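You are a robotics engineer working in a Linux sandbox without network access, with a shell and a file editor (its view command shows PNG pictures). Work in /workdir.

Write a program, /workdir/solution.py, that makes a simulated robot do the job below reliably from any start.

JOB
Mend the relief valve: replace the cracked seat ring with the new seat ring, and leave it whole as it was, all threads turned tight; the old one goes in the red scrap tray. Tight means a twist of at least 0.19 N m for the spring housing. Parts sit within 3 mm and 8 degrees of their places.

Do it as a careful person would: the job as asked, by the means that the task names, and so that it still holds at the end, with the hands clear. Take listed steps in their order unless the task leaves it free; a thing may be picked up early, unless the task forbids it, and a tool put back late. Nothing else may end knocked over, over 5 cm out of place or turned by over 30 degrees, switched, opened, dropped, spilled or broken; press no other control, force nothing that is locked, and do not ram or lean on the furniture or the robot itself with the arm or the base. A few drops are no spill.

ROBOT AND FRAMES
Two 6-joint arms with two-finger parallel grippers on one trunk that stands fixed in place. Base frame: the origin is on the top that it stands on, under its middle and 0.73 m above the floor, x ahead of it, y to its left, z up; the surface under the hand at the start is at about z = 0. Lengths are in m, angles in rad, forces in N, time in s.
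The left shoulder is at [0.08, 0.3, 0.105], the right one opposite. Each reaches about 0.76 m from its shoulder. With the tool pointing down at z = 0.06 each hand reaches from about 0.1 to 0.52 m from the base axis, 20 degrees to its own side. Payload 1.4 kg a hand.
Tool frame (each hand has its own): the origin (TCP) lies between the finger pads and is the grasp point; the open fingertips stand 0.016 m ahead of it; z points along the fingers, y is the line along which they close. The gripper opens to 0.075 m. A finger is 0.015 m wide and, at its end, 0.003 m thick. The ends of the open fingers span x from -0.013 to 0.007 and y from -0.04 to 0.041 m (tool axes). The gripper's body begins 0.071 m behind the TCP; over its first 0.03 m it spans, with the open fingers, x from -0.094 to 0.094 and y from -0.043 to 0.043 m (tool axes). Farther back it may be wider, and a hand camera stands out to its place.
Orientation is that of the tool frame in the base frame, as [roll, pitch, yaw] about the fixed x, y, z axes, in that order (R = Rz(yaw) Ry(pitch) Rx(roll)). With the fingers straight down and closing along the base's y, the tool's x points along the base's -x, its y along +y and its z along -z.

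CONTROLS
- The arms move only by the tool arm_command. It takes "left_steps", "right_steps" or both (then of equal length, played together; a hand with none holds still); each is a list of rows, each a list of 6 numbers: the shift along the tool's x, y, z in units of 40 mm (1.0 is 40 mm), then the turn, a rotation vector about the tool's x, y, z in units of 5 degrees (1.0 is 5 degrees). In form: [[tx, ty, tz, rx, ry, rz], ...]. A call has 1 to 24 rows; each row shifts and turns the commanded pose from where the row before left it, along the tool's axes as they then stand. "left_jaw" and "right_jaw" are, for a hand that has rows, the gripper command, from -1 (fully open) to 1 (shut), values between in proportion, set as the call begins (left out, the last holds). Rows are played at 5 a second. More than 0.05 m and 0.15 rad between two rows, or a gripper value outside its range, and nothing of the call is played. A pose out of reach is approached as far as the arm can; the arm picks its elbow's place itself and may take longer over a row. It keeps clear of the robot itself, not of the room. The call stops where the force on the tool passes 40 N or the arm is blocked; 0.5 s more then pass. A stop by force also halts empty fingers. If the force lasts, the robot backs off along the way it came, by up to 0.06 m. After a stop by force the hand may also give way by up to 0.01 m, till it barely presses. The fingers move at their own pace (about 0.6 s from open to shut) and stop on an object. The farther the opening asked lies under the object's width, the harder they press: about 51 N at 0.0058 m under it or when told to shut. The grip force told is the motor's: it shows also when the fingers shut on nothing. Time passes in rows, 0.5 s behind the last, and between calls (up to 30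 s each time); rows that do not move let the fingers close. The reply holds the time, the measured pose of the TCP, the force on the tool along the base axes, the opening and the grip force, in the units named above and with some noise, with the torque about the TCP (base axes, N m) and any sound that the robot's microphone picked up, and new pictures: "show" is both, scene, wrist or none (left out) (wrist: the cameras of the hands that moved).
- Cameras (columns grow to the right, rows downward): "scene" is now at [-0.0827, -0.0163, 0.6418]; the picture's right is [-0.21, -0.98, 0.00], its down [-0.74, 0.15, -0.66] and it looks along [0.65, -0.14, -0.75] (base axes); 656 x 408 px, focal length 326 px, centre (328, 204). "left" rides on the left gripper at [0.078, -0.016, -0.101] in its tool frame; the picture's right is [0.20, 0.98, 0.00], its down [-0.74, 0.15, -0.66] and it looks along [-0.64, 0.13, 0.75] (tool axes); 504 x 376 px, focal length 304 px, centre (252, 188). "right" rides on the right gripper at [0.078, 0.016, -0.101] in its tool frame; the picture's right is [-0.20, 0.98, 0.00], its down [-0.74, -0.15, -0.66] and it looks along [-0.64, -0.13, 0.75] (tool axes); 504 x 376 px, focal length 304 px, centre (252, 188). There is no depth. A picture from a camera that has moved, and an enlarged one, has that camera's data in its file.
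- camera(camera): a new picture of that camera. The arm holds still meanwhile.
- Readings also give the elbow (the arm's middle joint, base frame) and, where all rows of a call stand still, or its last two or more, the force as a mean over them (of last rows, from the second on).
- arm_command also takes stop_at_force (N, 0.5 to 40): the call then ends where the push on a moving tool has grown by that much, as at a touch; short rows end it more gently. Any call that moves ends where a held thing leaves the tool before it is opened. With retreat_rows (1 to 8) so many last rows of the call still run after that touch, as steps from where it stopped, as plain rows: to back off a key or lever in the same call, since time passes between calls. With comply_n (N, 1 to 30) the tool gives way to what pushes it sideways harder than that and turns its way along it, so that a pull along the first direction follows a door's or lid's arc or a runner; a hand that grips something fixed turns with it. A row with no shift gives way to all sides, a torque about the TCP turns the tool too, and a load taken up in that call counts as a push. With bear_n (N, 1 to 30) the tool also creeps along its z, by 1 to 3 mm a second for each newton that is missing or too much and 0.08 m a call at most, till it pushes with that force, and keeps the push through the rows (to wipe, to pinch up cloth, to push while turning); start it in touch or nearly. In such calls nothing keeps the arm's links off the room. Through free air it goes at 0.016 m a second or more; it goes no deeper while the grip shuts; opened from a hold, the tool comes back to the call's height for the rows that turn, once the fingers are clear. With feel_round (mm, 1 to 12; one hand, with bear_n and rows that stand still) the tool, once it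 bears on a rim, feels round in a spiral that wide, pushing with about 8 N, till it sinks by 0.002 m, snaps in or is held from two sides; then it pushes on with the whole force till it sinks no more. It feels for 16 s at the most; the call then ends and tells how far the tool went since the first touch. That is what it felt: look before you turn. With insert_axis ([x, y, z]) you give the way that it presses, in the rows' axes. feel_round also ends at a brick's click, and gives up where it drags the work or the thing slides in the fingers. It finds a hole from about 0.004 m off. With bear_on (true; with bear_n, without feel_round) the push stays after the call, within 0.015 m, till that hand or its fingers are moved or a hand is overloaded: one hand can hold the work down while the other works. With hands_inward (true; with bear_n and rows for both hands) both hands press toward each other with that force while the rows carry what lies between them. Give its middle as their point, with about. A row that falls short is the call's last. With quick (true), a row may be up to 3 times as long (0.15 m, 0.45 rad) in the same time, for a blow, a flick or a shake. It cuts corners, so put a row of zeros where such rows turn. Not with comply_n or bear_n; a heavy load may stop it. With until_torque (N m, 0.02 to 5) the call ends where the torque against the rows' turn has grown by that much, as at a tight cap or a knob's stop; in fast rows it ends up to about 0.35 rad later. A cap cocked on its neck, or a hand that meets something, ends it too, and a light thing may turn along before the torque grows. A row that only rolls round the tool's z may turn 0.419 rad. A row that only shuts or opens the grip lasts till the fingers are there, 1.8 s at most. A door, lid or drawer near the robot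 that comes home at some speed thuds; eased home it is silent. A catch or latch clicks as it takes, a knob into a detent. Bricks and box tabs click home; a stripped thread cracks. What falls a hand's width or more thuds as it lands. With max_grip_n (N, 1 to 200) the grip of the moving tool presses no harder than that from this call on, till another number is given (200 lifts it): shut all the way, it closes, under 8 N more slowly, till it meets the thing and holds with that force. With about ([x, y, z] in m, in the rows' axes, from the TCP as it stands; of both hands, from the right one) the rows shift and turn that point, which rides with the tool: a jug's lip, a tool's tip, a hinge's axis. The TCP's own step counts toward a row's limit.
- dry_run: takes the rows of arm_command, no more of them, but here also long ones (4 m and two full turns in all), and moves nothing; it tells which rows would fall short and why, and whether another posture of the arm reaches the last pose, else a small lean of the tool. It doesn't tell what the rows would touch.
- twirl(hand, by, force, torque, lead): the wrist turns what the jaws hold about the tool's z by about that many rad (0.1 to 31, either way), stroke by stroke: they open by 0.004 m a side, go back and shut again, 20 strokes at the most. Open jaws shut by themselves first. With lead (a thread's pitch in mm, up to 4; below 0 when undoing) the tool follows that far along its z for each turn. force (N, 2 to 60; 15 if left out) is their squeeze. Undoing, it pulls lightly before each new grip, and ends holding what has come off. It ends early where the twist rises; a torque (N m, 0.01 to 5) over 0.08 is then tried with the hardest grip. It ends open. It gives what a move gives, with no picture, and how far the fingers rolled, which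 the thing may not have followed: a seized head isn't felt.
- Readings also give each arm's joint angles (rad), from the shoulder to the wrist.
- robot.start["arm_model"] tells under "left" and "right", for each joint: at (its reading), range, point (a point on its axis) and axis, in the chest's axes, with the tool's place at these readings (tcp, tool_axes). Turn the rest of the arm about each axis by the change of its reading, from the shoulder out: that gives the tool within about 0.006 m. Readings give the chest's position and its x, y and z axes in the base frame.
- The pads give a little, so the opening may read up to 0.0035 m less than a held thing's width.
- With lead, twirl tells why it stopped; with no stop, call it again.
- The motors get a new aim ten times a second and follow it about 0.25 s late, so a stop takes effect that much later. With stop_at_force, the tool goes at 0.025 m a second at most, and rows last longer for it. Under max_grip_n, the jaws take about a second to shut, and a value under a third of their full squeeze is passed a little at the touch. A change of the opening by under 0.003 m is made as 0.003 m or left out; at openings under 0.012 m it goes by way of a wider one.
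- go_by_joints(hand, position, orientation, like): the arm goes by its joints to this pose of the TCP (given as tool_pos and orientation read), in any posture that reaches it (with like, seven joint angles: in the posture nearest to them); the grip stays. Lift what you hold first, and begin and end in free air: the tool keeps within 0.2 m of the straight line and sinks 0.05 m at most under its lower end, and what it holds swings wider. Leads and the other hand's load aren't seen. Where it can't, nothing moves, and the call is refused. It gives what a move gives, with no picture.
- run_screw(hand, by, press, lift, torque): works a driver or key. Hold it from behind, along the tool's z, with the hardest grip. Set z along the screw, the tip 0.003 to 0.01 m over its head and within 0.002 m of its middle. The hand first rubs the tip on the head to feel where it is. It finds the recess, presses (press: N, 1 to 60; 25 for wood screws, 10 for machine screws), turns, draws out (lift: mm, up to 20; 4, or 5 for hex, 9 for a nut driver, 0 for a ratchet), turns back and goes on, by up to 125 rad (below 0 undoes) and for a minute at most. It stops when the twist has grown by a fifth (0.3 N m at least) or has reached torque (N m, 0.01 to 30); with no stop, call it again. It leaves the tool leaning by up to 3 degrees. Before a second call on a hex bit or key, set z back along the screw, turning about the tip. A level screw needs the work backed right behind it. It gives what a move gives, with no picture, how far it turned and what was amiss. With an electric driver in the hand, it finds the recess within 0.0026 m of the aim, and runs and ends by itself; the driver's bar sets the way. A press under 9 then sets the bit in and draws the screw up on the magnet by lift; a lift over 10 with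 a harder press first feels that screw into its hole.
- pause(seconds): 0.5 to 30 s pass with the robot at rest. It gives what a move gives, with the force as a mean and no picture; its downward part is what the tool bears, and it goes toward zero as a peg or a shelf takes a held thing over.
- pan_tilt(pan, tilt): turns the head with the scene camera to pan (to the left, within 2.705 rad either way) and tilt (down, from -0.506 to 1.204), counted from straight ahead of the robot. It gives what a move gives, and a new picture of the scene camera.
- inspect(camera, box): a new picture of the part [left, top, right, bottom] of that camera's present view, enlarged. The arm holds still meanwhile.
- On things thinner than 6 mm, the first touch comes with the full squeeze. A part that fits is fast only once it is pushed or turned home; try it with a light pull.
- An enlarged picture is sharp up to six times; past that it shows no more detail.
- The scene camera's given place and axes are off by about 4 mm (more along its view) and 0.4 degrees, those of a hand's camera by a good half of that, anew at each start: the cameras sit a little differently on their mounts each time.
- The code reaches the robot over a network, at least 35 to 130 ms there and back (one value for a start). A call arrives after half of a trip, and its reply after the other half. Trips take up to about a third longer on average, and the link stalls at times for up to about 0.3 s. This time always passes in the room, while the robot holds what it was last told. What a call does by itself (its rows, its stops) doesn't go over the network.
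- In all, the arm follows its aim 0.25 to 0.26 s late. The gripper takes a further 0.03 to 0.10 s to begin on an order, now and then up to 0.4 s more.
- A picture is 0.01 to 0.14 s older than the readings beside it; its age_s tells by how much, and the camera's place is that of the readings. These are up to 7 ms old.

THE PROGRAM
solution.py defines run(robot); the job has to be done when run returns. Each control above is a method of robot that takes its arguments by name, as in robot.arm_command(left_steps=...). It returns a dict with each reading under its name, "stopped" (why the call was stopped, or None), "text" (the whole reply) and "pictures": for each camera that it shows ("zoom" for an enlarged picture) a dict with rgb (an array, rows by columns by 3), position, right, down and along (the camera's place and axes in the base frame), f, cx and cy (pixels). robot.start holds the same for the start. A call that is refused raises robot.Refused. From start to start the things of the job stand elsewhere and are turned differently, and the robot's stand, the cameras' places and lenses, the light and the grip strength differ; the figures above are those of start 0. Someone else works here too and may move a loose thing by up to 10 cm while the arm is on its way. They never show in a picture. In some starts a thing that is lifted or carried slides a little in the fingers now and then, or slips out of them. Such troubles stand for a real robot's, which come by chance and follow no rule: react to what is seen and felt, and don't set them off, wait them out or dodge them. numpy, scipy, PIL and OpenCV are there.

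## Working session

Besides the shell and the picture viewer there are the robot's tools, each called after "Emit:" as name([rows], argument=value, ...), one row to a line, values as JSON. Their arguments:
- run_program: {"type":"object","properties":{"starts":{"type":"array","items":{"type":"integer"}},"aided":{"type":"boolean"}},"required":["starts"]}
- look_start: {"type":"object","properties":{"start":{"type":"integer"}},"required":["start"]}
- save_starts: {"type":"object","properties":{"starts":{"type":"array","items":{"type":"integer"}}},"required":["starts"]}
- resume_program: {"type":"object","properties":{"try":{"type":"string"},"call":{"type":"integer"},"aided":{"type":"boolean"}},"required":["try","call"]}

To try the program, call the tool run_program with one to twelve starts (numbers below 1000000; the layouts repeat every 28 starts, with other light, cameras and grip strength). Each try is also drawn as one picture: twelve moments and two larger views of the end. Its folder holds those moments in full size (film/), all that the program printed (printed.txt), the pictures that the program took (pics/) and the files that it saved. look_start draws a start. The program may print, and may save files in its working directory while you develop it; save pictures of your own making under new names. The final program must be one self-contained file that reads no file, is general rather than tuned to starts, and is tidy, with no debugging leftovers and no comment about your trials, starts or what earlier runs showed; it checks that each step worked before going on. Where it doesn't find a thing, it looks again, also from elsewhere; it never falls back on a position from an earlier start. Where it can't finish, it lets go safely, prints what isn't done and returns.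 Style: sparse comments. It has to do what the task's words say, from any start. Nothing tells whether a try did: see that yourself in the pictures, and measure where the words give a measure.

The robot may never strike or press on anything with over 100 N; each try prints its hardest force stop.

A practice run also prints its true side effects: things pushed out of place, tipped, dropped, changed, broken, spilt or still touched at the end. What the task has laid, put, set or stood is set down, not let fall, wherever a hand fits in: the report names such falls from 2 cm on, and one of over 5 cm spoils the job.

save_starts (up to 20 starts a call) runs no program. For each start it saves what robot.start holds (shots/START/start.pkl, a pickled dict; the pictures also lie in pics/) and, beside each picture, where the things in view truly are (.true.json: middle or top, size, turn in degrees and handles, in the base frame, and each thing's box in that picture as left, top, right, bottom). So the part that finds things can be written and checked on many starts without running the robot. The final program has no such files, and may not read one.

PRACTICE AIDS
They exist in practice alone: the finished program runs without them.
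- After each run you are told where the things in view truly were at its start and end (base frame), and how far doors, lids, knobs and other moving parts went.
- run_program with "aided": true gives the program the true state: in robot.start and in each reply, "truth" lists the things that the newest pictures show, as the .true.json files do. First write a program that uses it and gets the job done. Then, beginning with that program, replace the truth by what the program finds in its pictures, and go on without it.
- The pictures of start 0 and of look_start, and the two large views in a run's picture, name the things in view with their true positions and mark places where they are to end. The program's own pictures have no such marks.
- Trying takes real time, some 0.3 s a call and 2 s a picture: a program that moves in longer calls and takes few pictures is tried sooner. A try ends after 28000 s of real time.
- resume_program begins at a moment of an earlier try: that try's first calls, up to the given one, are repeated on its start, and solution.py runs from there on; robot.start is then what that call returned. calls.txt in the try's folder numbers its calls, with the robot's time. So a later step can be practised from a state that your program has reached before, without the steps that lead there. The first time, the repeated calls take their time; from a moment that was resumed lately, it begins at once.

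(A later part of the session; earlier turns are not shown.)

View /workdir/tmp/a.png

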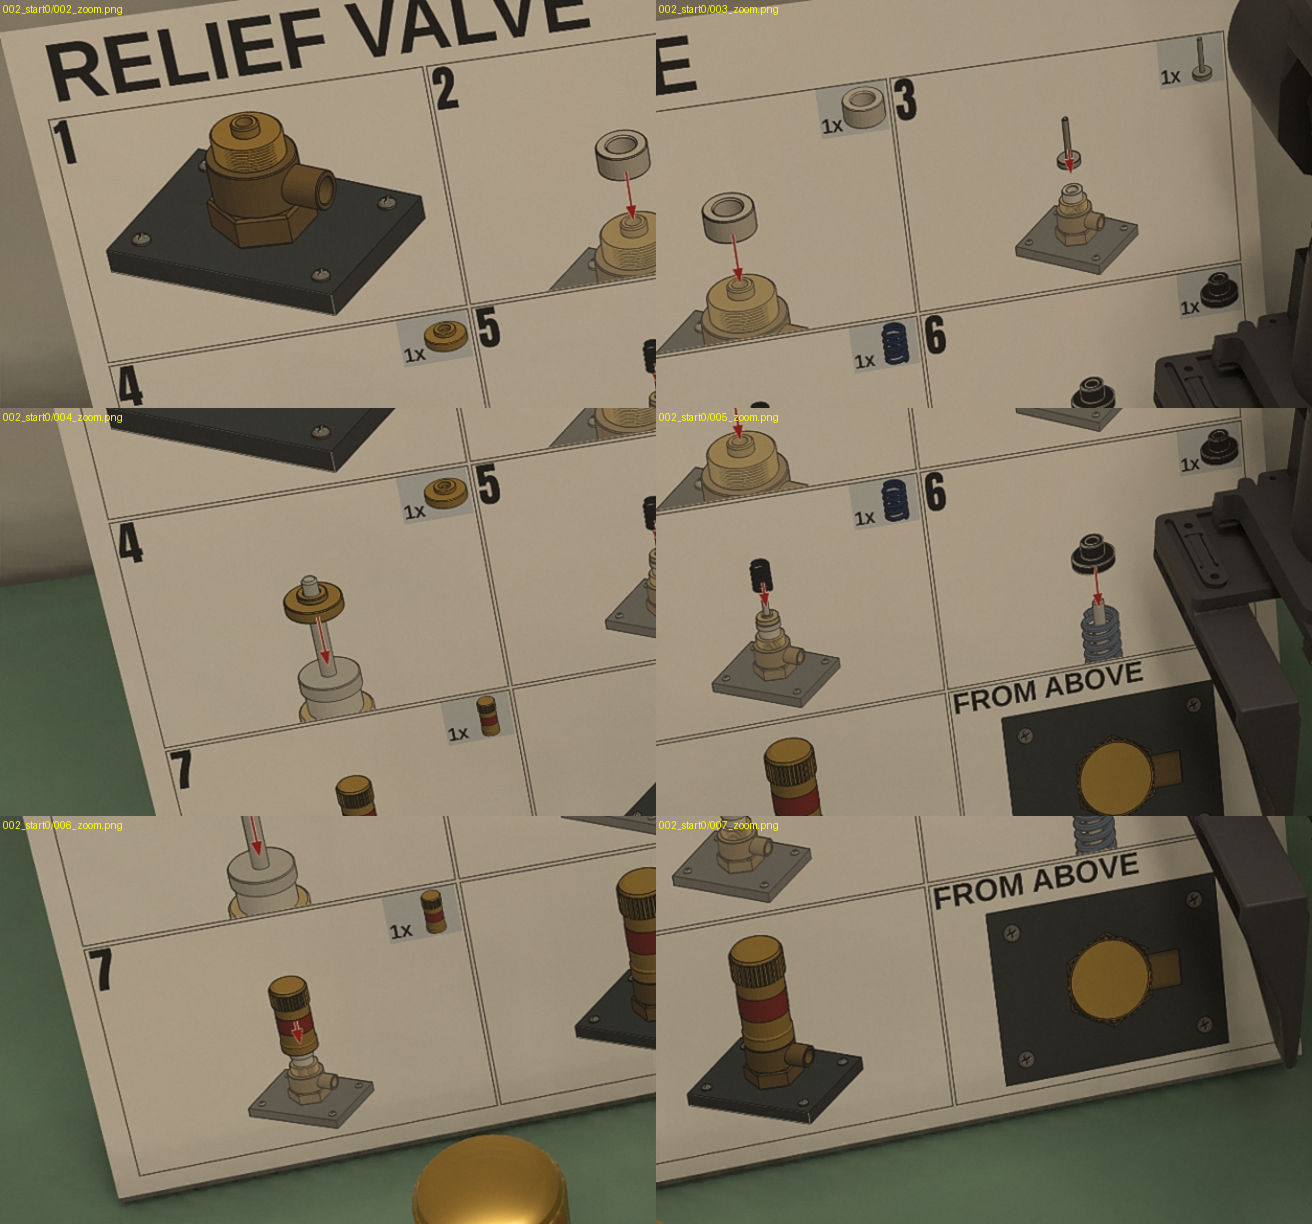

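View /workdir/tmp/b.png

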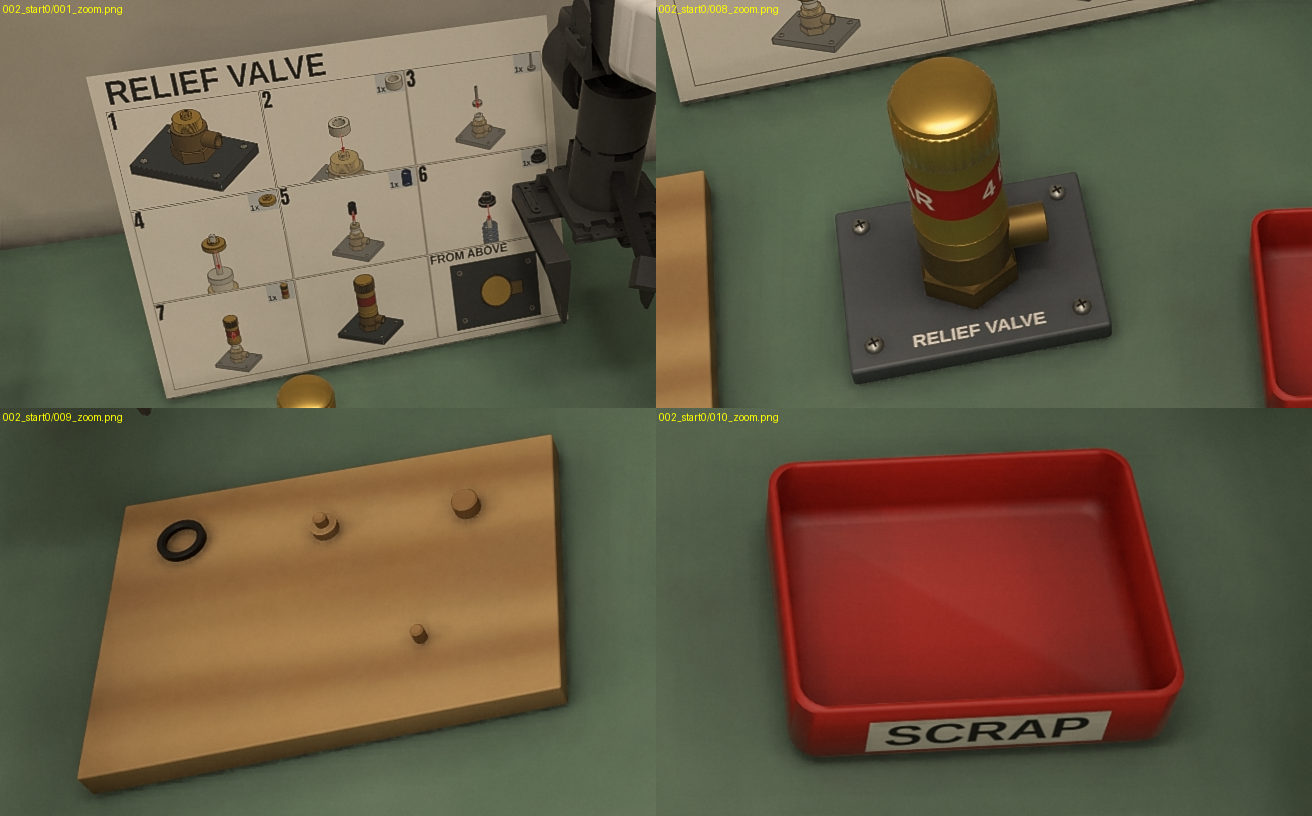

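View /workdir/tmp/c.png

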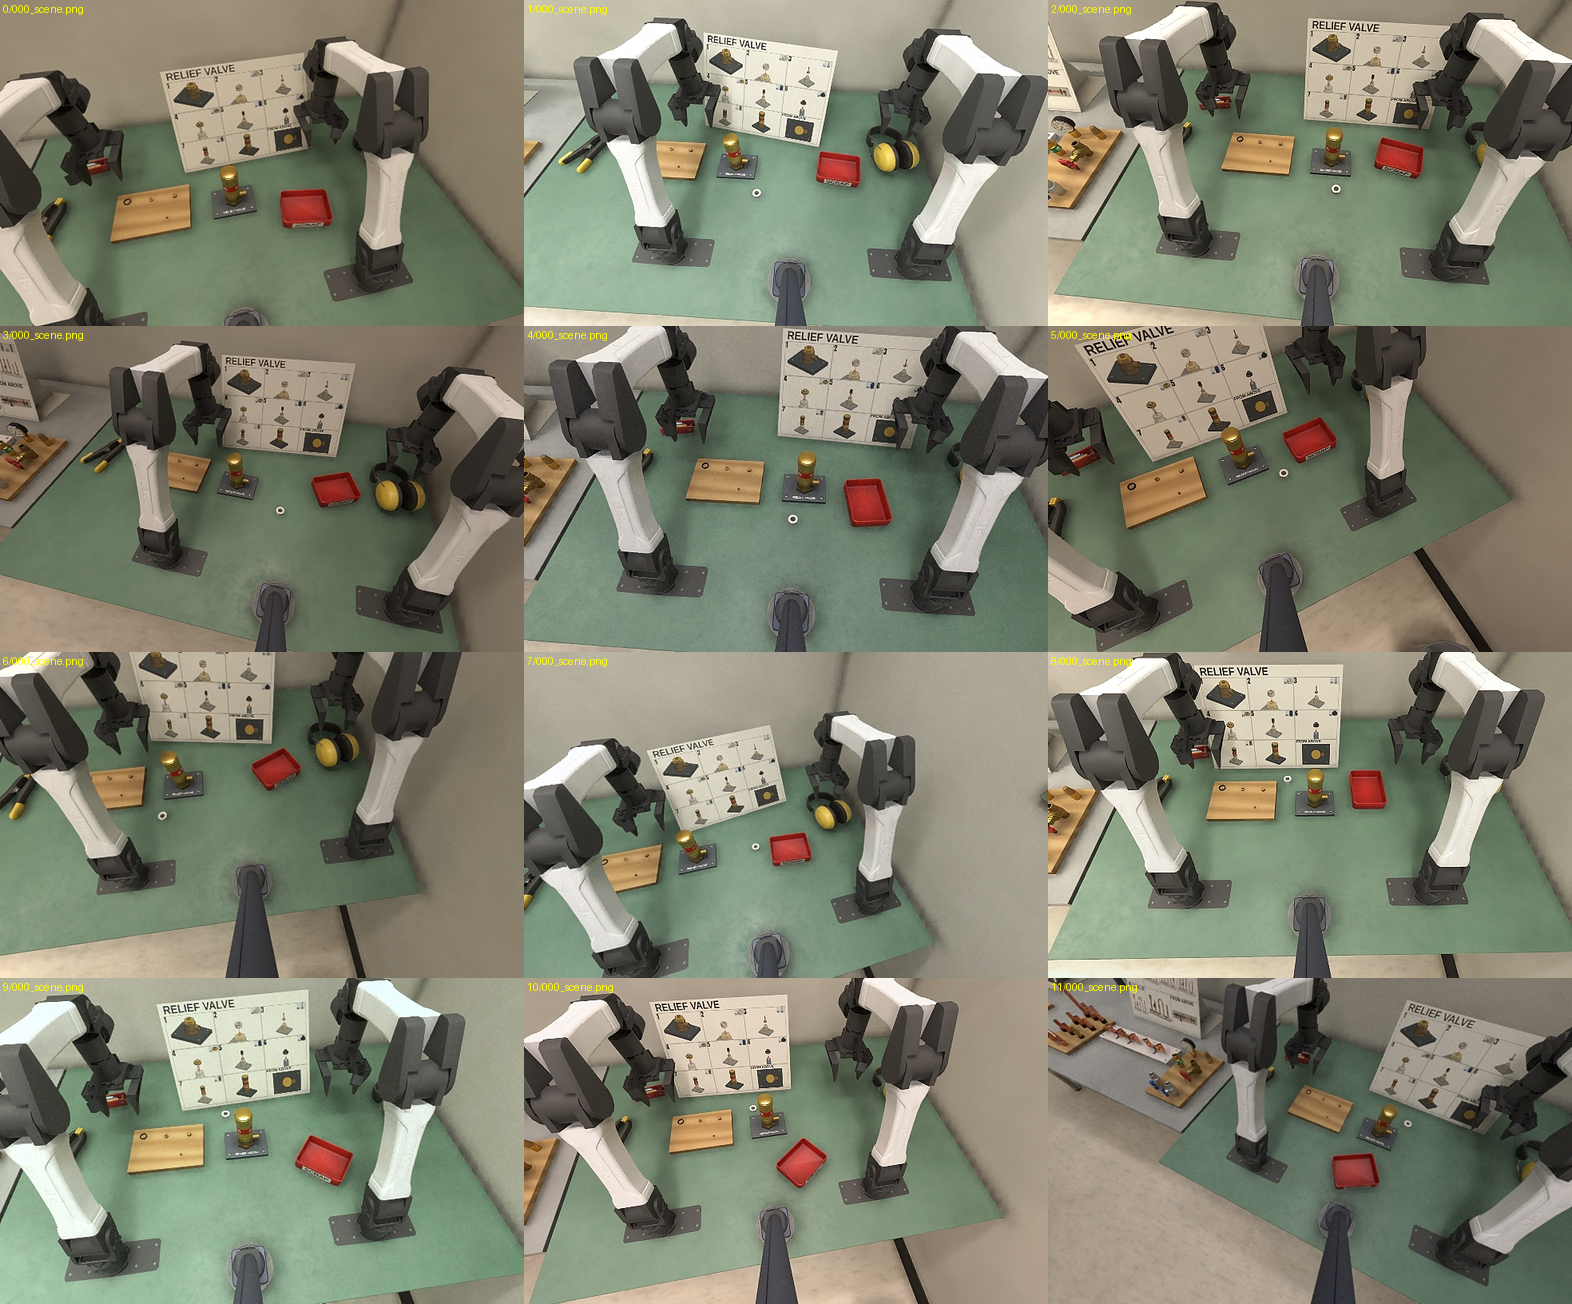

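```bash
cd /workdir; python3 -c "
import json,pickle
for i in range(14):
    d={}
    for c in ('scene','left','right'):
        for t in json.load(open(f'shots/{i}/pics/000_{c}.true.json'))['things']: d[t['name']]=t
    s=pickle.load(open(f'shots/{i}/start.pkl','rb'))
    print(i, s['left_tool_pos'], s['right_tool_pos'], s['head pan, tilt'], s['pictures']['scene']['position'], s['pictures']['scene']['f'], s['pictures']['left']['f'],s['pictures']['right']['f'], s['chest position'])
    for k,t in d.items():
        print('   ',k,t.get('centre',t.get('top')),t['size'],t['yaw'],t.get('foot_top_z'))
" | cut -c1-200
```

```text
0 [0.3969, 0.2947, 0.1149] [0.3977, -0.2945, 0.1205] [-0.208, 0.852] [-0.0827 -0.0163  0.6418] 325.9 303.5 303.5 [0.0001, 0.0001, 0.105]
    spring housing [0.33, -0.02, 0.097] [0.045, 0.045, 0.093] -90.0 [0.05, 0.143]
    scrap [0.259, -0.209, 0.004] [0.124, 0.094] -99.0 None
    small parts board [0.34, 0.2, 0.015] [0.2, 0.14, 0.03] -90.0 [0.0, 0.03]
    red scrap tray [0.259, -0.209, 0.018] [0.13, 0.1, 0.035] -99.0 [0.0, 0.035]
    hex key set [0.54, 0.4, 0.014] [0.105, 0.036, 0.028] -80.0 [0.0, 0.028]
    spring clamp [0.369, 0.5, 0.012] [0.152, 0.043, 0.023] -20.0 [-0.001, 0.026]
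    ear defenders [0.42, -0.51, 0.041] [0.126, 0.191, 0.082] -78.0 [0.0, 0.082]
    relief valve leaflet [0.572, -0.092, 0.133] [0.42, 0.193, 0.265] -87.0 [0.0, 0.265]
1 [0.3983, 0.2942, 0.1253] [0.394, -0.2947, 0.1268] [0.051, 0.949] [-0.0866  0.0037  0.6343] 296.9 303.5 303.5 [0.0002, 0.0001, 0.105]
    new seat ring [0.235, 0.106, 0.006] [0.025, 0.025, 0.012] 126.0 [0.0, 0.012]
    spring housing [0.33, 0.18, 0.097] [0.045, 0.045, 0.093] -90.0 [0.05, 0.143]
    scrap [0.329, -0.14, 0.004] [0.124, 0.094] -97.0 None
    ear defenders [0.42, -0.31, 0.041] [0.126, 0.191, 0.082] -78.0 [0.0, 0.082]
    small parts board [0.34, 0.4, 0.015] [0.2, 0.14, 0.03] -90.0 [0.0, 0.03]
    red scrap tray [0.329, -0.14, 0.018] [0.13, 0.1, 0.035] -97.0 [0.0, 0.035]
    relief valve leaflet [0.56, 0.105, 0.133] [0.42, 0.193, 0.265] -101.0 [0.0, 0.265]
    hex key set [0.54, 0.6, 0.014] [0.105, 0.036, 0.028] -80.0 [0.0, 0.028]
    spring clamp [0.369, 0.7, 0.012] [0.152, 0.043, 0.023] -20.0 [-0.001, 0.026]
2 [0.3977, 0.2949, 0.1167] [0.3981, -0.295, 0.1223] [0.082, 0.986] [-0.0891  0.0059  0.6317] 308.4 303.5 303.5 [-0.0001, -0.0001, 0.1051]
    new seat ring [0.237, -0.038, 0.006] [0.025, 0.025, 0.012] -57.0 [0.0, 0.012]
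    spring housing [0.33, -0.02, 0.097] [0.045, 0.045, 0.093] -90.0 [0.05, 0.143]
    scrap [0.356, -0.222, 0.004] [0.124, 0.094] -104.0 None
    red scrap tray [0.356, -0.222, 0.018] [0.13, 0.1, 0.035] -104.0 [0.0, 0.035]
    small parts board [0.34, 0.2, 0.015] [0.2, 0.14, 0.03] -90.0 [0.0, 0.03]
    hex key set [0.54, 0.4, 0.014] [0.105, 0.036, 0.028] -80.0 [0.0, 0.028]
    spring clamp [0.369, 0.5, 0.012] [0.152, 0.043, 0.023] -20.0 [-0.001, 0.026]
    ear defenders [0.42, -0.51, 0.041] [0.126, 0.191, 0.082] -78.0 [0.0, 0.082]
    relief valve leaflet [0.592, -0.131, 0.133] [0.42, 0.193, 0.265] -91.0 [0.0, 0.265]
    air silencer [0.35, 0.705, 0.044] [0.025, 0.022, 0.051] -90.0 [0.018, 0.069]
    wheel valve [0.261, 0.713, 0.045] [0.051, 0.073, 0.056] -98.0 [0.016, 0.075]
3 [0.3989, 0.2946, 0.1103] [0.3979, -0.2945, 0.1208] [0.22, 0.965] [-0.0892  0.0157  0.6332] 289.2 303.5 303.5 [-0.0001, -0.0002, 0.1051]
    new seat ring [0.262, 0.027, 0.006] [0.025, 0.025, 0.012] 68.0 [0.0, 0.012]
    spring housing [0.33, 0.18, 0.097] [0.045, 0.045, 0.093] -90.0 [0.05, 0.143]
    scrap [0.372, -0.132, 0.004] [0.124, 0.094] -67.0 None
    ear defenders [0.42, -0.31, 0.041] [0.126, 0.191, 0.082] -78.0 [0.0, 0.082]
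    small parts board [0.34, 0.4, 0.015] [0.2, 0.14, 0.03] -90.0 [0.0, 0.03]
    red scrap tray [0.372, -0.132, 0.018] [0.13, 0.1, 0.035] -67.0 [0.0, 0.035]
    relief valve leaflet [0.604, 0.085, 0.133] [0.42, 0.193, 0.265] -85.0 [0.0, 0.265]
    hex key set [0.54, 0.6, 0.014] [0.105, 0.036, 0.028] -80.0 [0.0, 0.028]
    spring clamp [0.369, 0.7, 0.012] [0.152, 0.043, 0.023] -20.0 [-0.001, 0.026]
4 [0.399, 0.2953, 0.1161] [0.3988, -0.2954, 0.1207] [0.063, 0.981] [-0.0886  0.0045  0.632 ] 337.2 303.5 303.5 [-0.0, -0.0, 0.1049]
    new seat ring [0.229, 0.007, 0.006] [0.025, 0.025, 0.012] -173.0 [0.0, 0.012]
    spring housing [0.33, -0.02, 0.097] [0.045, 0.045, 0.093] -90.0 [0.05, 0.143]
    scrap [0.288, -0.186, 0.004] [0.124, 0.094] 7.0 None
    small parts board [0.34, 0.2, 0.015] [0.2, 0.14, 0.03] -90.0 [0.0, 0.03]
    red scrap tray [0.288, -0.186, 0.018] [0.13, 0.1, 0.035] 7.0 [0.0, 0.035]
    hex key set [0.54, 0.4, 0.014] [0.105, 0.036, 0.028] -80.0 [0.0, 0.028]
    spring clamp [0.369, 0.5, 0.012] [0.152, 0.043, 0.023] -20.0 [-0.001, 0.026]
    ear defenders [0.42, -0.51, 0.041] [0.126, 0.191, 0.082] -78.0 [0.0, 0.082]
    relief valve leaflet [0.612, -0.145, 0.133] [0.42, 0.193, 0.265] -94.0 [0.0, 0.265]
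    air silencer [0.35, 0.705, 0.044] [0.025, 0.022, 0.051] -90.0 [0.018, 0.069]
    wheel valve [0.261, 0.713, 0.045] [0.051, 0.073, 0.056] -98.0 [0.016, 0.075]
5 [0.3973, 0.2952, 0.1223] [0.3953, -0.2942, 0.1278] [-0.45, 1.101] [-0.1028 -0.0276  0.6239] 321.0 303.5 303.5 [0.0, -0.0001, 0.1049]
    new seat ring [0.251, -0.111, 0.006] [0.025, 0.025, 0.012] 75.0 [0.0, 0.012]
    spring housing [0.33, -0.02, 0.097] [0.045, 0.045, 0.093] -90.0 [0.05, 0.143]
    scrap [0.317, -0.221, 0.004] [0.124, 0.094] -87.0 None
    small parts board [0.34, 0.2, 0.015] [0.2, 0.14, 0.03] -90.0 [0.0, 0.03]
    red scrap tray [0.317, -0.221, 0.018] [0.13, 0.1, 0.035] -87.0 [0.0, 0.035]
    hex key set [0.54, 0.4, 0.014] [0.105, 0.036, 0.028] -80.0 [0.0, 0.028]
    spring clamp [0.369, 0.5, 0.012] [0.152, 0.043, 0.023] -20.0 [-0.001, 0.026]
    ear defenders [0.42, -0.51, 0.041] [0.126, 0.191, 0.082] -78.0 [0.0, 0.082]
    relief valve leaflet [0.549, 0.003, 0.133] [0.42, 0.193, 0.265] -89.0 [0.0, 0.265]
6 [0.3993, 0.2945, 0.1109] [0.3983, -0.2947, 0.1208] [-0.143, 1.124] [-0.0987 -0.0089  0.6225] 289.0 303.5 303.5 [0.0001, -0.0002, 0.105]
    new seat ring [0.227, 0.238, 0.006] [0.025, 0.025, 0.012] -133.0 [0.0, 0.012]
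    spring housing [0.33, 0.18, 0.097] [0.045, 0.045, 0.093] -90.0 [0.05, 0.143]
    scrap [0.343, -0.117, 0.004] [0.124, 0.094] -64.0 None
    ear defenders [0.42, -0.31, 0.041] [0.126, 0.191, 0.082] -78.0 [0.0, 0.082]
    small parts board [0.34, 0.4, 0.015] [0.2, 0.14, 0.03] -90.0 [0.0, 0.03]
    red scrap tray [0.343, -0.117, 0.018] [0.13, 0.1, 0.035] -64.0 [0.0, 0.035]
    relief valve leaflet [0.592, 0.071, 0.133] [0.42, 0.193, 0.265] -99.0 [0.0, 0.265]
    hex key set [0.54, 0.6, 0.014] [0.105, 0.036, 0.028] -80.0 [0.0, 0.028]
    spring clamp [0.369, 0.7, 0.012] [0.152, 0.043, 0.023] -20.0 [-0.001, 0.026]
7 [0.3983, 0.2951, 0.1175] [0.3958, -0.2951, 0.1229] [-0.246, 0.853] [-0.0836 -0.0192  0.6416] 263.4 303.5 303.5 [0.0, 0.0001, 0.105]
    new seat ring [0.325, -0.016, 0.006] [0.025, 0.025, 0.012] 150.0 [0.0, 0.012]
    spring housing [0.33, 0.18, 0.097] [0.045, 0.045, 0.093] -90.0 [0.05, 0.143]
    scrap [0.283, -0.127, 0.004] [0.124, 0.094] -95.0 None
    ear defenders [0.42, -0.31, 0.041] [0.126, 0.191, 0.082] -78.0 [0.0, 0.082]
    small parts board [0.34, 0.4, 0.015] [0.2, 0.14, 0.03] -90.0 [0.0, 0.03]
    red scrap tray [0.283, -0.127, 0.018] [0.13, 0.1, 0.035] -95.0 [0.0, 0.035]
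    relief valve leaflet [0.581, 0.047, 0.133] [0.42, 0.193, 0.265] -80.0 [0.0, 0.265]
    hex key set [0.54, 0.6, 0.014] [0.105, 0.036, 0.028] -80.0 [0.0, 0.028]
    spring clamp [0.369, 0.7, 0.012] [0.152, 0.043, 0.023] -20.0 [-0.001, 0.026]
8 [0.396, 0.2949, 0.1147] [0.4003, -0.2949, 0.1202] [-0.009, 1.03] [-0.0916 -0.0007  0.6286] 304.0 303.5 303.5 [-0.0001, -0.0001, 0.105]
    new seat ring [0.424, 0.066, 0.006] [0.025, 0.025, 0.012] 86.0 [0.0, 0.012]
    spring housing [0.33, -0.02, 0.097] [0.045, 0.045, 0.093] -90.0 [0.05, 0.143]
    scrap [0.373, -0.186, 0.004] [0.124, 0.094] 0.0 None
    small parts board [0.34, 0.2, 0.015] [0.2, 0.14, 0.03] -90.0 [0.0, 0.03]
    red scrap tray [0.373, -0.186, 0.018] [0.13, 0.1, 0.035] 0.0 [0.0, 0.035]
    hex key set [0.54, 0.4, 0.014] [0.105, 0.036, 0.028] -80.0 [0.0, 0.028]
    spring clamp [0.369, 0.5, 0.012] [0.152, 0.043, 0.023] -20.0 [-0.001, 0.026]
    ear defenders [0.42, -0.51, 0.041] [0.126, 0.191, 0.082] -78.0 [0.0, 0.082]
    relief valve leaflet [0.573, 0.107, 0.133] [0.42, 0.193, 0.265] -90.0 [0.0, 0.265]
    air silencer [0.35, 0.705, 0.044] [0.025, 0.022, 0.051] -90.0 [0.018, 0.069]
    wheel valve [0.261, 0.713, 0.045] [0.051, 0.073, 0.056] -98.0 [0.016, 0.075]
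9 [0.3983, 0.2949, 0.1158] [0.3986, -0.2947, 0.1207] [-0.122, 0.976] [-0.0886 -0.0087  0.6325] 326.6 303.5 303.5 [-0.0001, -0.0001, 0.1049]
    new seat ring [0.447, 0.033, 0.006] [0.025, 0.025, 0.012] 123.0 [0.0, 0.012]
    spring housing [0.33, -0.02, 0.097] [0.045, 0.045, 0.093] -90.0 [0.05, 0.143]
    scrap [0.244, -0.226, 0.004] [0.124, 0.094] -127.0 None
    small parts board [0.34, 0.2, 0.015] [0.2, 0.14, 0.03] -90.0 [0.0, 0.03]
    red scrap tray [0.244, -0.226, 0.018] [0.13, 0.1, 0.035] -127.0 [0.0, 0.035]
    hex key set [0.54, 0.4, 0.014] [0.105, 0.036, 0.028] -80.0 [0.0, 0.028]
    spring clamp [0.369, 0.5, 0.012] [0.152, 0.043, 0.023] -20.0 [-0.001, 0.026]
    ear defenders [0.42, -0.51, 0.041] [0.126, 0.191, 0.082] -78.0 [0.0, 0.082]
    relief valve leaflet [0.591, -0.034, 0.133] [0.42, 0.193, 0.265] -86.0 [0.0, 0.265]
10 [0.3983, 0.2946, 0.116] [0.3979, -0.2949, 0.1211] [-0.171, 1.058] [-0.0943 -0.0114  0.6268] 269.2 303.5 303.5 [-0.0001, -0.0001, 0.105]
    new seat ring [0.408, 0.024, 0.006] [0.025, 0.025, 0.012] -24.0 [0.0, 0.012]
    spring housing [0.33, -0.02, 0.097] [0.045, 0.045, 0.093] -90.0 [0.05, 0.143]
    scrap [0.168, -0.104, 0.004] [0.124, 0.094] -52.0 None
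    small parts board [0.34, 0.2, 0.015] [0.2, 0.14, 0.03] -90.0 [0.0, 0.03]
    hex key set [0.54, 0.4, 0.014] [0.105, 0.036, 0.028] -80.0 [0.0, 0.028]
    spring clamp [0.369, 0.5, 0.012] [0.152, 0.043, 0.023] -20.0 [-0.001, 0.026]
    ear defenders [0.42, -0.51, 0.041] [0.126, 0.191, 0.082] -78.0 [0.0, 0.082]
    relief valve leaflet [0.59, 0.076, 0.133] [0.42, 0.193, 0.265] -93.0 [0.0, 0.265]
    red scrap tray [0.168, -0.104, 0.018] [0.13, 0.1, 0.035] -52.0 [0.0, 0.035]
    air silencer [0.35, 0.705, 0.044] [0.025, 0.022, 0.051] -90.0 [0.018, 0.069]
    wheel valve [0.261, 0.713, 0.045] [0.051, 0.073, 0.056] -98.0 [0.016, 0.075]
11 [0.3919, 0.2952, 0.1175] [0.3988, -0.2953, 0.1203] [0.457, 1.079] [-0.1015  0.0287  0.6254] 263.7 303.5 303.5 [-0.0002, 0.0002, 0.105]
    new seat ring [0.412, -0.104, 0.006] [0.025, 0.025, 0.012] -84.0 [0.0, 0.012]
    spring housing [0.33, -0.02, 0.097] [0.045, 0.045, 0.093] -90.0 [0.05, 0.143]
    scrap [0.161, 0.004, 0.004] [0.124, 0.094] -60.0 None
    small parts board [0.34, 0.2, 0.015] [0.2, 0.14, 0.03] -90.0 [0.0, 0.03]
    hex key set [0.54, 0.4, 0.014] [0.105, 0.036, 0.028] -80.0 [0.0, 0.028]
    spring clamp [0.369, 0.5, 0.012] [0.152, 0.043, 0.023] -20.0 [-0.001, 0.026]
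    ear defenders [0.42, -0.51, 0.041] [0.126, 0.191, 0.082] -78.0 [0.0, 0.082]
    relief valve leaflet [0.593, -0.146, 0.133] [0.42, 0.193, 0.265] -93.0 [0.0, 0.265]
    red scrap tray [0.161, 0.004, 0.018] [0.13, 0.1, 0.035] -60.0 [0.0, 0.035]
    air silencer [0.35, 0.705, 0.044] [0.025, 0.022, 0.051] -90.0 [0.018, 0.069]
    wheel valve [0.261, 0.713, 0.045] [0.051, 0.073, 0.056] -98.0 [0.016, 0.075]
12 [0.3966, 0.2939, 0.1155] [0.3979, -0.2948, 0.1205] [-0.347, 0.782] [-0.0825 -0.028   0.6475] 328.3 303.5 303.5 [0.0001, -0.0, 0.1051]
    new seat ring [0.401, -0.05, 0.006] [0.025, 0.025, 0.012] 37.0 [0.0, 0.012]
    spring housing [0.33, -0.02, 0.097] [0.045, 0.045, 0.093] -90.0 [0.05, 0.143]
    scrap [0.342, -0.226, 0.004] [0.124, 0.094] -115.0 None
    red scrap tray [0.342, -0.226, 0.018] [0.13, 0.1, 0.035] -115.0 [0.0, 0.035]
    small parts board [0.34, 0.2, 0.015] [0.2, 0.14, 0.03] -90.0 [0.0, 0.03]
    hex key set [0.54, 0.4, 0.014] [0.105, 0.036, 0.028] -80.0 [0.0, 0.028]
    spring clamp [0.369, 0.5, 0.012] [0.152, 0.043, 0.023] -20.0 [-0.001, 0.026]
    ear defenders [0.42, -0.51, 0.041] [0.126, 0.191, 0.082] -78.0 [0.0, 0.082]
    relief valve leaflet [0.614, -0.119, 0.133] [0.42, 0.193, 0.265] -88.0 [0.0, 0.265]
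13 [0.3977, 0.2945, 0.1161] [0.3991, -0.2954, 0.1207] [0.113, 1.012] [-0.0909  0.0078  0.6299] 260.2 303.5 303.5 [0.0002, 0.0001, 0.105]
    new seat ring [0.236, 0.069, 0.006] [0.025, 0.025, 0.012] 152.0 [0.0, 0.012]
    spring housing [0.33, -0.02, 0.097] [0.045, 0.045, 0.093] -90.0 [0.05, 0.143]
    scrap [0.272, -0.191, 0.004] [0.124, 0.094] -73.0 None
    small parts board [0.34, 0.2, 0.015] [0.2, 0.14, 0.03] -90.0 [0.0, 0.03]
    red scrap tray [0.272, -0.191, 0.018] [0.13, 0.1, 0.035] -73.0 [0.0, 0.035]
    hex key set [0.54, 0.4, 0.014] [0.105, 0.036, 0.028] -80.0 [0.0, 0.028]
    spring clamp [0.369, 0.5, 0.012] [0.152, 0.043, 0.023] -20.0 [-0.001, 0.026]
    ear defenders [0.42, -0.51, 0.041] [0.126, 0.191, 0.082] -78.0 [0.0, 0.082]
    relief valve leaflet [0.566, -0.022, 0.133] [0.42, 0.193, 0.265] -102.0 [0.0, 0.265]
    air silencer [0.35, 0.705, 0.044] [0.025, 0.022, 0.051] -90.0 [0.018, 0.069]
    wheel valve [0.261, 0.713, 0.045] [0.051, 0.073, 0.056] -98.0 [0.016, 0.075]
```

View /workdir/runs/002_start0/film.png

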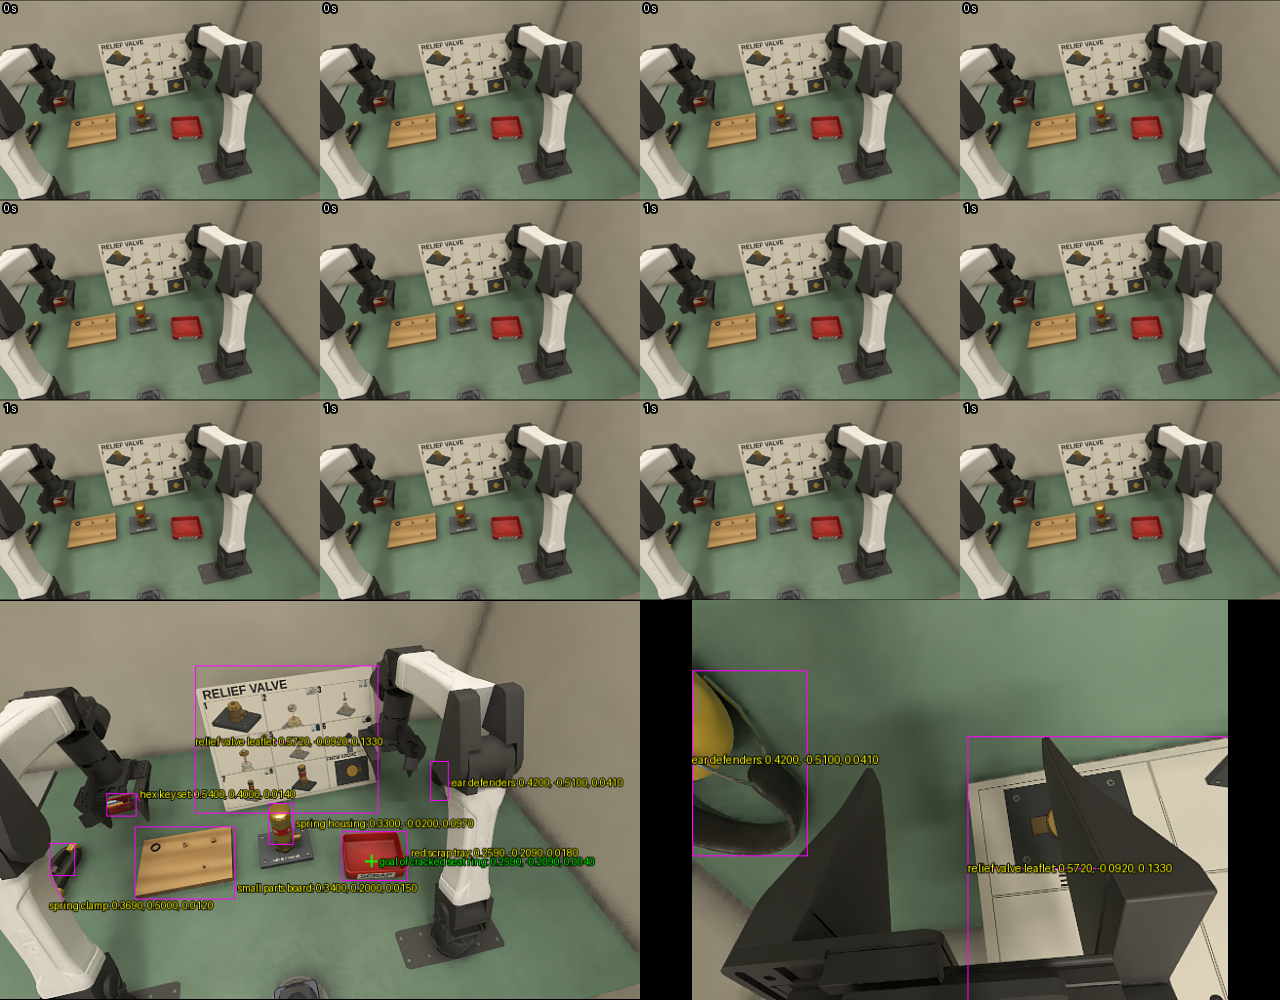

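```bash
cd /workdir; cat > kin.py <<'EOF'
import numpy as np, pickle
from scipy.spatial.transform import Rotation as Rot
from scipy.optimize import least_squares
IDX=[0,1,3,4,5,6]
class Kin:
    def __init__(s,start,hand):
        m=start['arm_model'][hand]
        s.at=np.array(m['at'])[IDX]; s.rng=np.array(m['range'])[IDX]
        c=np.array(start['chest position'])
        s.pt=np.array(m['point'])[IDX]+c; s.ax=np.array(m['axis'])[IDX]; s.ax/=np.linalg.norm(s.ax,axis=1)[:,None]
        s.tcp=np.array(m['tcp'])+c; s.R=Rot.from_matrix(np.array(m['tool_axes']).T).as_matrix()
    def fk(s,q):
        p=s.tcp.copy();R=s.R.copy()
        for i in range(5,-1,-1):
            r=Rot.from_rotvec(s.ax[i]*(q[i]-s.at[i])).as_matrix()
            p=s.pt[i]+r@(p-s.pt[i]);R=r@R
        return p,R
    def ik(s,p,R,q0=None,margin=0.0):
        def f(q):
            a,b=s.fk(q)
            return np.r_[(a-p),0.2*Rot.from_matrix(b@R.T).as_rotvec()]
        lo,hi=s.rng[:,0]+margin,s.rng[:,1]-margin
        r=least_squares(f,np.clip(s.at if q0 is None else q0,lo+1e-6,hi-1e-6),bounds=(lo,hi))
        return r.x,np.linalg.norm(r.fun)
def toolR(az,tilt,roll=0):
    # fingers lean outward (toward azimuth az) by tilt; camera side outward at roll 0
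    R0=np.array([[1,0,0],[0,-1,0],[0,0,-1.]])
    return Rot.from_euler('z',az).as_matrix()@Rot.from_euler('y',-tilt).as_matrix()@np.diag([-1,1,-1.])@Rot.from_euler('z',roll).as_matrix()
if __name__=='__main__':
    st=pickle.load(open('shots/0/start.pkl','rb'))
    for hand,xy in (('right',(0.33,-0.02)),('left',(0.33,-0.02)),('left',(0.33,0.18)),('right',(0.33,0.18))):
        k=Kin(st,hand)
        az=np.arctan2(xy[1]-k.pt[0][1],xy[0]-k.pt[0][0])
        print(hand,xy,'az',np.degrees(az))
        for t in (0,3,6,10,15,20,30,45,60,75,90):
            ok=[z for z in np.arange(0,0.4,0.005) if k.ik(np.r_[xy,z],toolR(az,np.radians(t)))[1]<2e-4]
            print('  tilt',t,(round(min(ok),3),round(max(ok),3)) if ok else None)
EOF
python3 kin.py
```

```text
right (0.33, -0.02) az 46.04200550360435
  tilt 0 (np.float64(0.0), np.float64(0.12))
  tilt 3 (np.float64(0.0), np.float64(0.14))
  tilt 6 (np.float64(0.0), np.float64(0.155))
  tilt 10 (np.float64(0.0), np.float64(0.18))
  tilt 15 (np.float64(0.0), np.float64(0.205))
  tilt 20 (np.float64(0.0), np.float64(0.235))
  tilt 30 (np.float64(0.0), np.float64(0.285))
  tilt 45 (np.float64(0.0), np.float64(0.36))
  tilt 60 (np.float64(0.0), np.float64(0.395))
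  tilt 75 (np.float64(0.0), np.float64(0.395))
  tilt 90 (np.float64(0.075), np.float64(0.395))
left (0.33, -0.02) az -49.863283629201426
  tilt 0 (np.float64(0.0), np.float64(0.09))
  tilt 3 (np.float64(0.0), np.float64(0.11))
  tilt 6 (np.float64(0.0), np.float64(0.13))
  tilt 10 (np.float64(0.0), np.float64(0.155))
  tilt 15 (np.float64(0.0), np.float64(0.19))
  tilt 20 (np.float64(0.0), np.float64(0.215))
  tilt 30 (np.float64(0.0), np.float64(0.27))
  tilt 45 (np.float64(0.0), np.float64(0.345))
  tilt 60 (np.float64(0.0), np.float64(0.395))
  tilt 75 (np.float64(0.0), np.float64(0.395))
  tilt 90 (np.float64(0.07), np.float64(0.395))
left (0.33, 0.18) az -23.988089424280975
  tilt 0 (np.float64(0.0), np.float64(0.17))
  tilt 3 (np.float64(0.0), np.float64(0.18))
  tilt 6 (np.float64(0.0), np.float64(0.195))
  tilt 10 (np.float64(0.0), np.float64(0.215))
  tilt 15 (np.float64(0.0), np.float64(0.235))
  tilt 20 (np.float64(0.0), np.float64(0.26))
  tilt 30 (np.float64(0.0), np.float64(0.305))
  tilt 45 (np.float64(0.0), np.float64(0.375))
  tilt 60 (np.float64(0.0), np.float64(0.395))
  tilt 75 (np.float64(0.07), np.float64(0.395))
  tilt 90 (np.float64(0.14), np.float64(0.395))
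right (0.33, 0.18) az 60.64621450525177
  tilt 0 None
  tilt 3 None
  tilt 6 None
  tilt 10 None
  tilt 15 None
  tilt 20 (np.float64(0.0), np.float64(0.025))
  tilt 30 (np.float64(0.0), np.float64(0.13))
  tilt 45 (np.float64(0.0), np.float64(0.24))
  tilt 60 (np.float64(0.0), np.float64(0.33))
  tilt 75 (np.float64(0.0), np.float64(0.395))
  tilt 90 (np.float64(0.0), np.float64(0.395))
```

```bash
cd /workdir; cat > dev.py <<'EOF'
import numpy as np, pickle, os
from scipy.spatial.transform import Rotation as Rot
np.set_printoptions(precision=4,suppress=True,linewidth=150)
def rv(v): return Rot.from_rotvec(v).as_matrix()
def logR(R): return Rot.from_matrix(R).as_rotvec()
def toolR(az,tilt,roll=0):
    return rv([0,0,az])@rv([0,-tilt,0])@np.diag([-1,1,-1.])@rv([0,0,roll])
class Arm:
    def __init__(s,robot,hand):
        s.robot,s.hand=robot,hand
        s.r=robot.start; s.pc,s.Rc=s.pose()
        s.base=np.array([0.06,0.3 if hand=='left' else -0.3])
    def pose(s):
        return np.array(s.r[s.hand+'_tool_pos']),Rot.from_euler('xyz',s.r[s.hand+'_orientation']).as_matrix()
    def az(s,p): return np.arctan2(p[1]-s.base[1],p[0]-s.base[0])
    def show(s,tag=''):
        p,R=s.pose();h=s.hand
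        print(tag,'t',s.r['time'],'p',p,'err mm',(p-s.pc)*1e3,'rot deg',np.degrees(logR(R@s.Rc.T)).round(2),'F',s.r[h+'_ft_force'],'M',s.r[h+'_moment'],'open',s.r[h+'_opening'],s.r[h+'_grip_force'],'q',s.r[h+'_joint angles'],'stop',s.r['stopped'])
    def rows(s,rows,jaw=None,**kw):
        if jaw is not None: kw[s.hand+'_jaw']=jaw
        s.r=s.robot.arm_command(**{s.hand+'_steps':[list(map(float,r)) for r in rows]},**kw)
        return s.r
    def move(s,p,R=None,step=0.03,rstep=0.1,hold=0,**kw):
        p=np.array(p,float);R=s.Rc if R is None else R
        w=logR(s.Rc.T@R)
        n=int(max(1,np.ceil(np.linalg.norm(p-s.pc)/step),np.ceil(np.linalg.norm(w)/rstep)))
        rows=[np.r_[(s.Rc@rv(w*i/n)).T@(p-s.pc)/n/0.04,np.degrees(w/n)/5] for i in range(n)]+[np.zeros(6)]*hold
        s.pc,s.Rc=p,R
        for i in range(0,len(rows),24): s.rows(rows[i:i+24],**kw)
        return s.r
EOF
cat > solution.py <<'EOF'
import sys,os
print(os.getcwd(),os.listdir('.'))
sys.path.insert(0,'/workdir')
from dev import *
def run(robot):
    a=Arm(robot,'left')
    for i in range(3):
        a.rows([np.zeros(6)]*2);a.show('zero')
    print(a.r['text'])
    V=np.array([0.33,0.18]);az=a.az(V);u=np.array([np.cos(az),np.sin(az)])
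    a.move([0.33,0.295,0.2],toolR(0,0.4));a.show('up')
    a.move(np.r_[V-u*0.05,0.2],toolR(az,0.4),show='both');a.show('look')
    for i in range(3):
        a.rows([np.zeros(6)]*2);a.show('zero')
    a.move(np.r_[V-u*0.05,0.17],toolR(az,0.2),show='both');a.show('look')
    a.move(np.r_[V-u*0.05,0.14],toolR(az,0.0),show='both');a.show('look')
    a.move(np.r_[V-u*0.0,0.13],toolR(az,0.0),show='both');a.show('look')
    for i in range(8):
        a.move(a.pc+[0.001,0,0]);a.show('x+1')
    for i in range(8):
        a.move(a.pc-[0.001,0,0]);a.show('x-1')
    for i in range(6):
        a.move(a.pc+[0,0.001,0]);a.show('y+1')
    for i in range(8):
        a.move(a.pc-[0,0.001,0]);a.show('y-1')
    for i in range(8):
        a.move(a.pc+[0,0,0.001]);a.show('z+1')
    for i in range(8):
        a.move(a.pc-[0,0,0.001]);a.show('z-1')
    a.move(a.pc,show='both')
EOF
```

```text
(no output)
```

Emit:
run_program(starts=[1], aided=true)

```text
start 1: the program ran to its end; ended at 47 s after 58 calls; force stops 0; side effects: none; picture: runs/003_start1/film.png
truly, at the start (base frame, m): new seat ring middle [0.235, 0.106, 0.006], turned 126.0 degrees; spring housing middle [0.33, 0.18, 0.097], turned -90.0 degrees; scrap top [0.329, -0.14, 0.004], turned -97.0 degrees; ear defenders middle [0.42, -0.31, 0.041], turned -78.0 degrees; small parts board middle [0.34, 0.4, 0.015], turned -90.0 degrees; red scrap tray middle [0.329, -0.14, 0.018], turned -97.0 degrees; relief valve leaflet middle [0.56, 0.105, 0.133], turned -101.0 degrees; hex key set middle [0.54, 0.6, 0.014], turned -80.0 degrees; spring clamp middle [0.369, 0.7, 0.012], turned -20.0 degrees
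truly, at the end (base frame, m): new seat ring middle [0.235, 0.106, 0.006], turned 126.0 degrees; spring housing middle [0.33, 0.18, 0.097], turned -90.0 degrees; scrap top [0.329, -0.14, 0.004], turned -97.0 degrees; ear defenders middle [0.42, -0.31, 0.041], turned -78.0 degrees; red scrap tray middle [0.329, -0.14, 0.018], turned -97.0 degrees; relief valve leaflet middle [0.56, 0.105, 0.133], turned -101.0 degrees; small parts board middle [0.34, 0.4, 0.015], turned -90.0 degrees
, 1.499, 1.377, 1.567, 0.0] stop None
z+1 t 38.3 p [0.3307 0.1783 0.1322] err mm [ 0.7  0.3 -2.8] rot deg [-0.19  0.08 -0.14] F [-1.1, 1.0, -2.1] M [-0.02, -0.05, -0.04] open 0.075 0.1 q [0.421, 0.264, 0.0, 1.497, 1.381, 1.567, -0.002] stop None
z+1 t 39.1 p [0.3303 0.1787 0.1327] err mm [ 0.3  0.7 -3.3] rot deg [-0.14  0.19 -0.14] F [-2.2, 1.2, -2.4] M [-0.04, -0.02, -0.03] open 0.075 0.0 q [0.421, 0.264, 0.0, 1.496, 1.384, 1.567, -0.002] stop None
z+1 t 39.8 p [0.3306 0.1786 0.1335] err mm [ 0.6  0.6 -3.5] rot deg [-0.19  0.08 -0.14] F [-2.1, 1.0, -2.2] M [-0.02, -0.04, -0.01] open 0.075 0.1 q [0.421, 0.264, 0.0, 1.492, 1.386, 1.567, -0.002] stop None
z+1 t 40.6 p [0.3307 0.1783 0.1349] err mm [ 0.7  0.3 -3.1] rot deg [-0.23 -0.02 -0.14] F [-1.9, 0.1, -2.5] M [-0.01, -0.01, -0.03] open 0.075 0.1 q [0.421, 0.264, 0.0, 1.487, 1.389, 1.567, -0.002] stop None
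z-1 t 41.3 p [0.3308 0.1781 0.1349] err mm [ 0.8  0.1 -2.1] rot deg [-0.26 -0.07 -0.14] F [-0.4, 1.4, -1.8] M [-0.05, -0.01, -0.09] open 0.075 0.1 q [0.421, 0.264, 0.0, 1.487, 1.389, 1.567, -0.002] stop None
z-1 t 42.1 p [0.3309 0.178  0.1348] err mm [ 0.9  0.  -1.2] rot deg [-0.26 -0.07 -0.14] F [0.2, 0.5, -0.2] M [-0.04, -0.06, -0.02] open 0.075 0.1 q [0.421, 0.264, 0.0, 1.487, 1.389, 1.567, -0.002] stop None
z-1 t 42.8 p [0.3312 0.1778 0.1347] err mm [ 1.2 -0.2 -0.3] rot deg [-0.3  -0.18 -0.14] F [1.3, -0.2, 0.7] M [-0.01, 0.04, -0.07] open 0.075 0.0 q [0.421, 0.264, 0.0, 1.487, 1.388, 1.567, -0.002] stop None
z-1 t 43.6 p [0.3311 0.1779 0.1347] err mm [ 1.1 -0.1  0.7] rot deg [-0.26 -0.07 -0.14] F [1.0, 0.1, -0.1] M [-0.02, 0.0, -0.03] open 0.075 0.0 q [0.421, 0.264, 0.0, 1.487, 1.388, 1.567, 0.0] stop None
z-1 t 44.3 p [0.3312 0.1778 0.1346] err mm [ 1.2 -0.2  1.6] rot deg [-0.3  -0.18 -0.14] F [1.0, 0.5, 1.5] M [-0.02, 0.03, -0.03] open 0.075 0.1 q [0.421, 0.264, 0.0, 1.487, 1.386, 1.567, 0.0] stop None
z-1 t 45.1 p [0.3308 0.1781 0.1343] err mm [0.8 0.1 2.3] rot deg [-0.23 -0.02 -0.25] F [1.2, -0.2, 1.8] M [-0.04, 0.04, -0.03] open 0.075 0.0 q [0.421, 0.264, 0.0, 1.491, 1.386, 1.567, 0.0] stop None
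z-1 t 45.8 p [0.3298 0.1785 0.1331] err mm [-0.2  0.5  2.1] rot deg [-0.14  0.19 -0.25] F [2.0, -0.2, 1.6] M [-0.03, 0.07, -0.06] open 0.075 0.0 q [0.421, 0.264, 0.0, 1.496, 1.386, 1.567, 0.0] stop None
z-1 t 46.6 p [0.3298 0.1784 0.1323] err mm [-0.2  0.4  2.3] rot deg [-0.09  0.29 -0.25] F [2.7, 0.5, 1.2] M [-0.01, 0.06, -0.04] open 0.075 0.1 q [0.421, 0.264, 0.0, 1.497, 1.382, 1.567, 0.0] stop None
```

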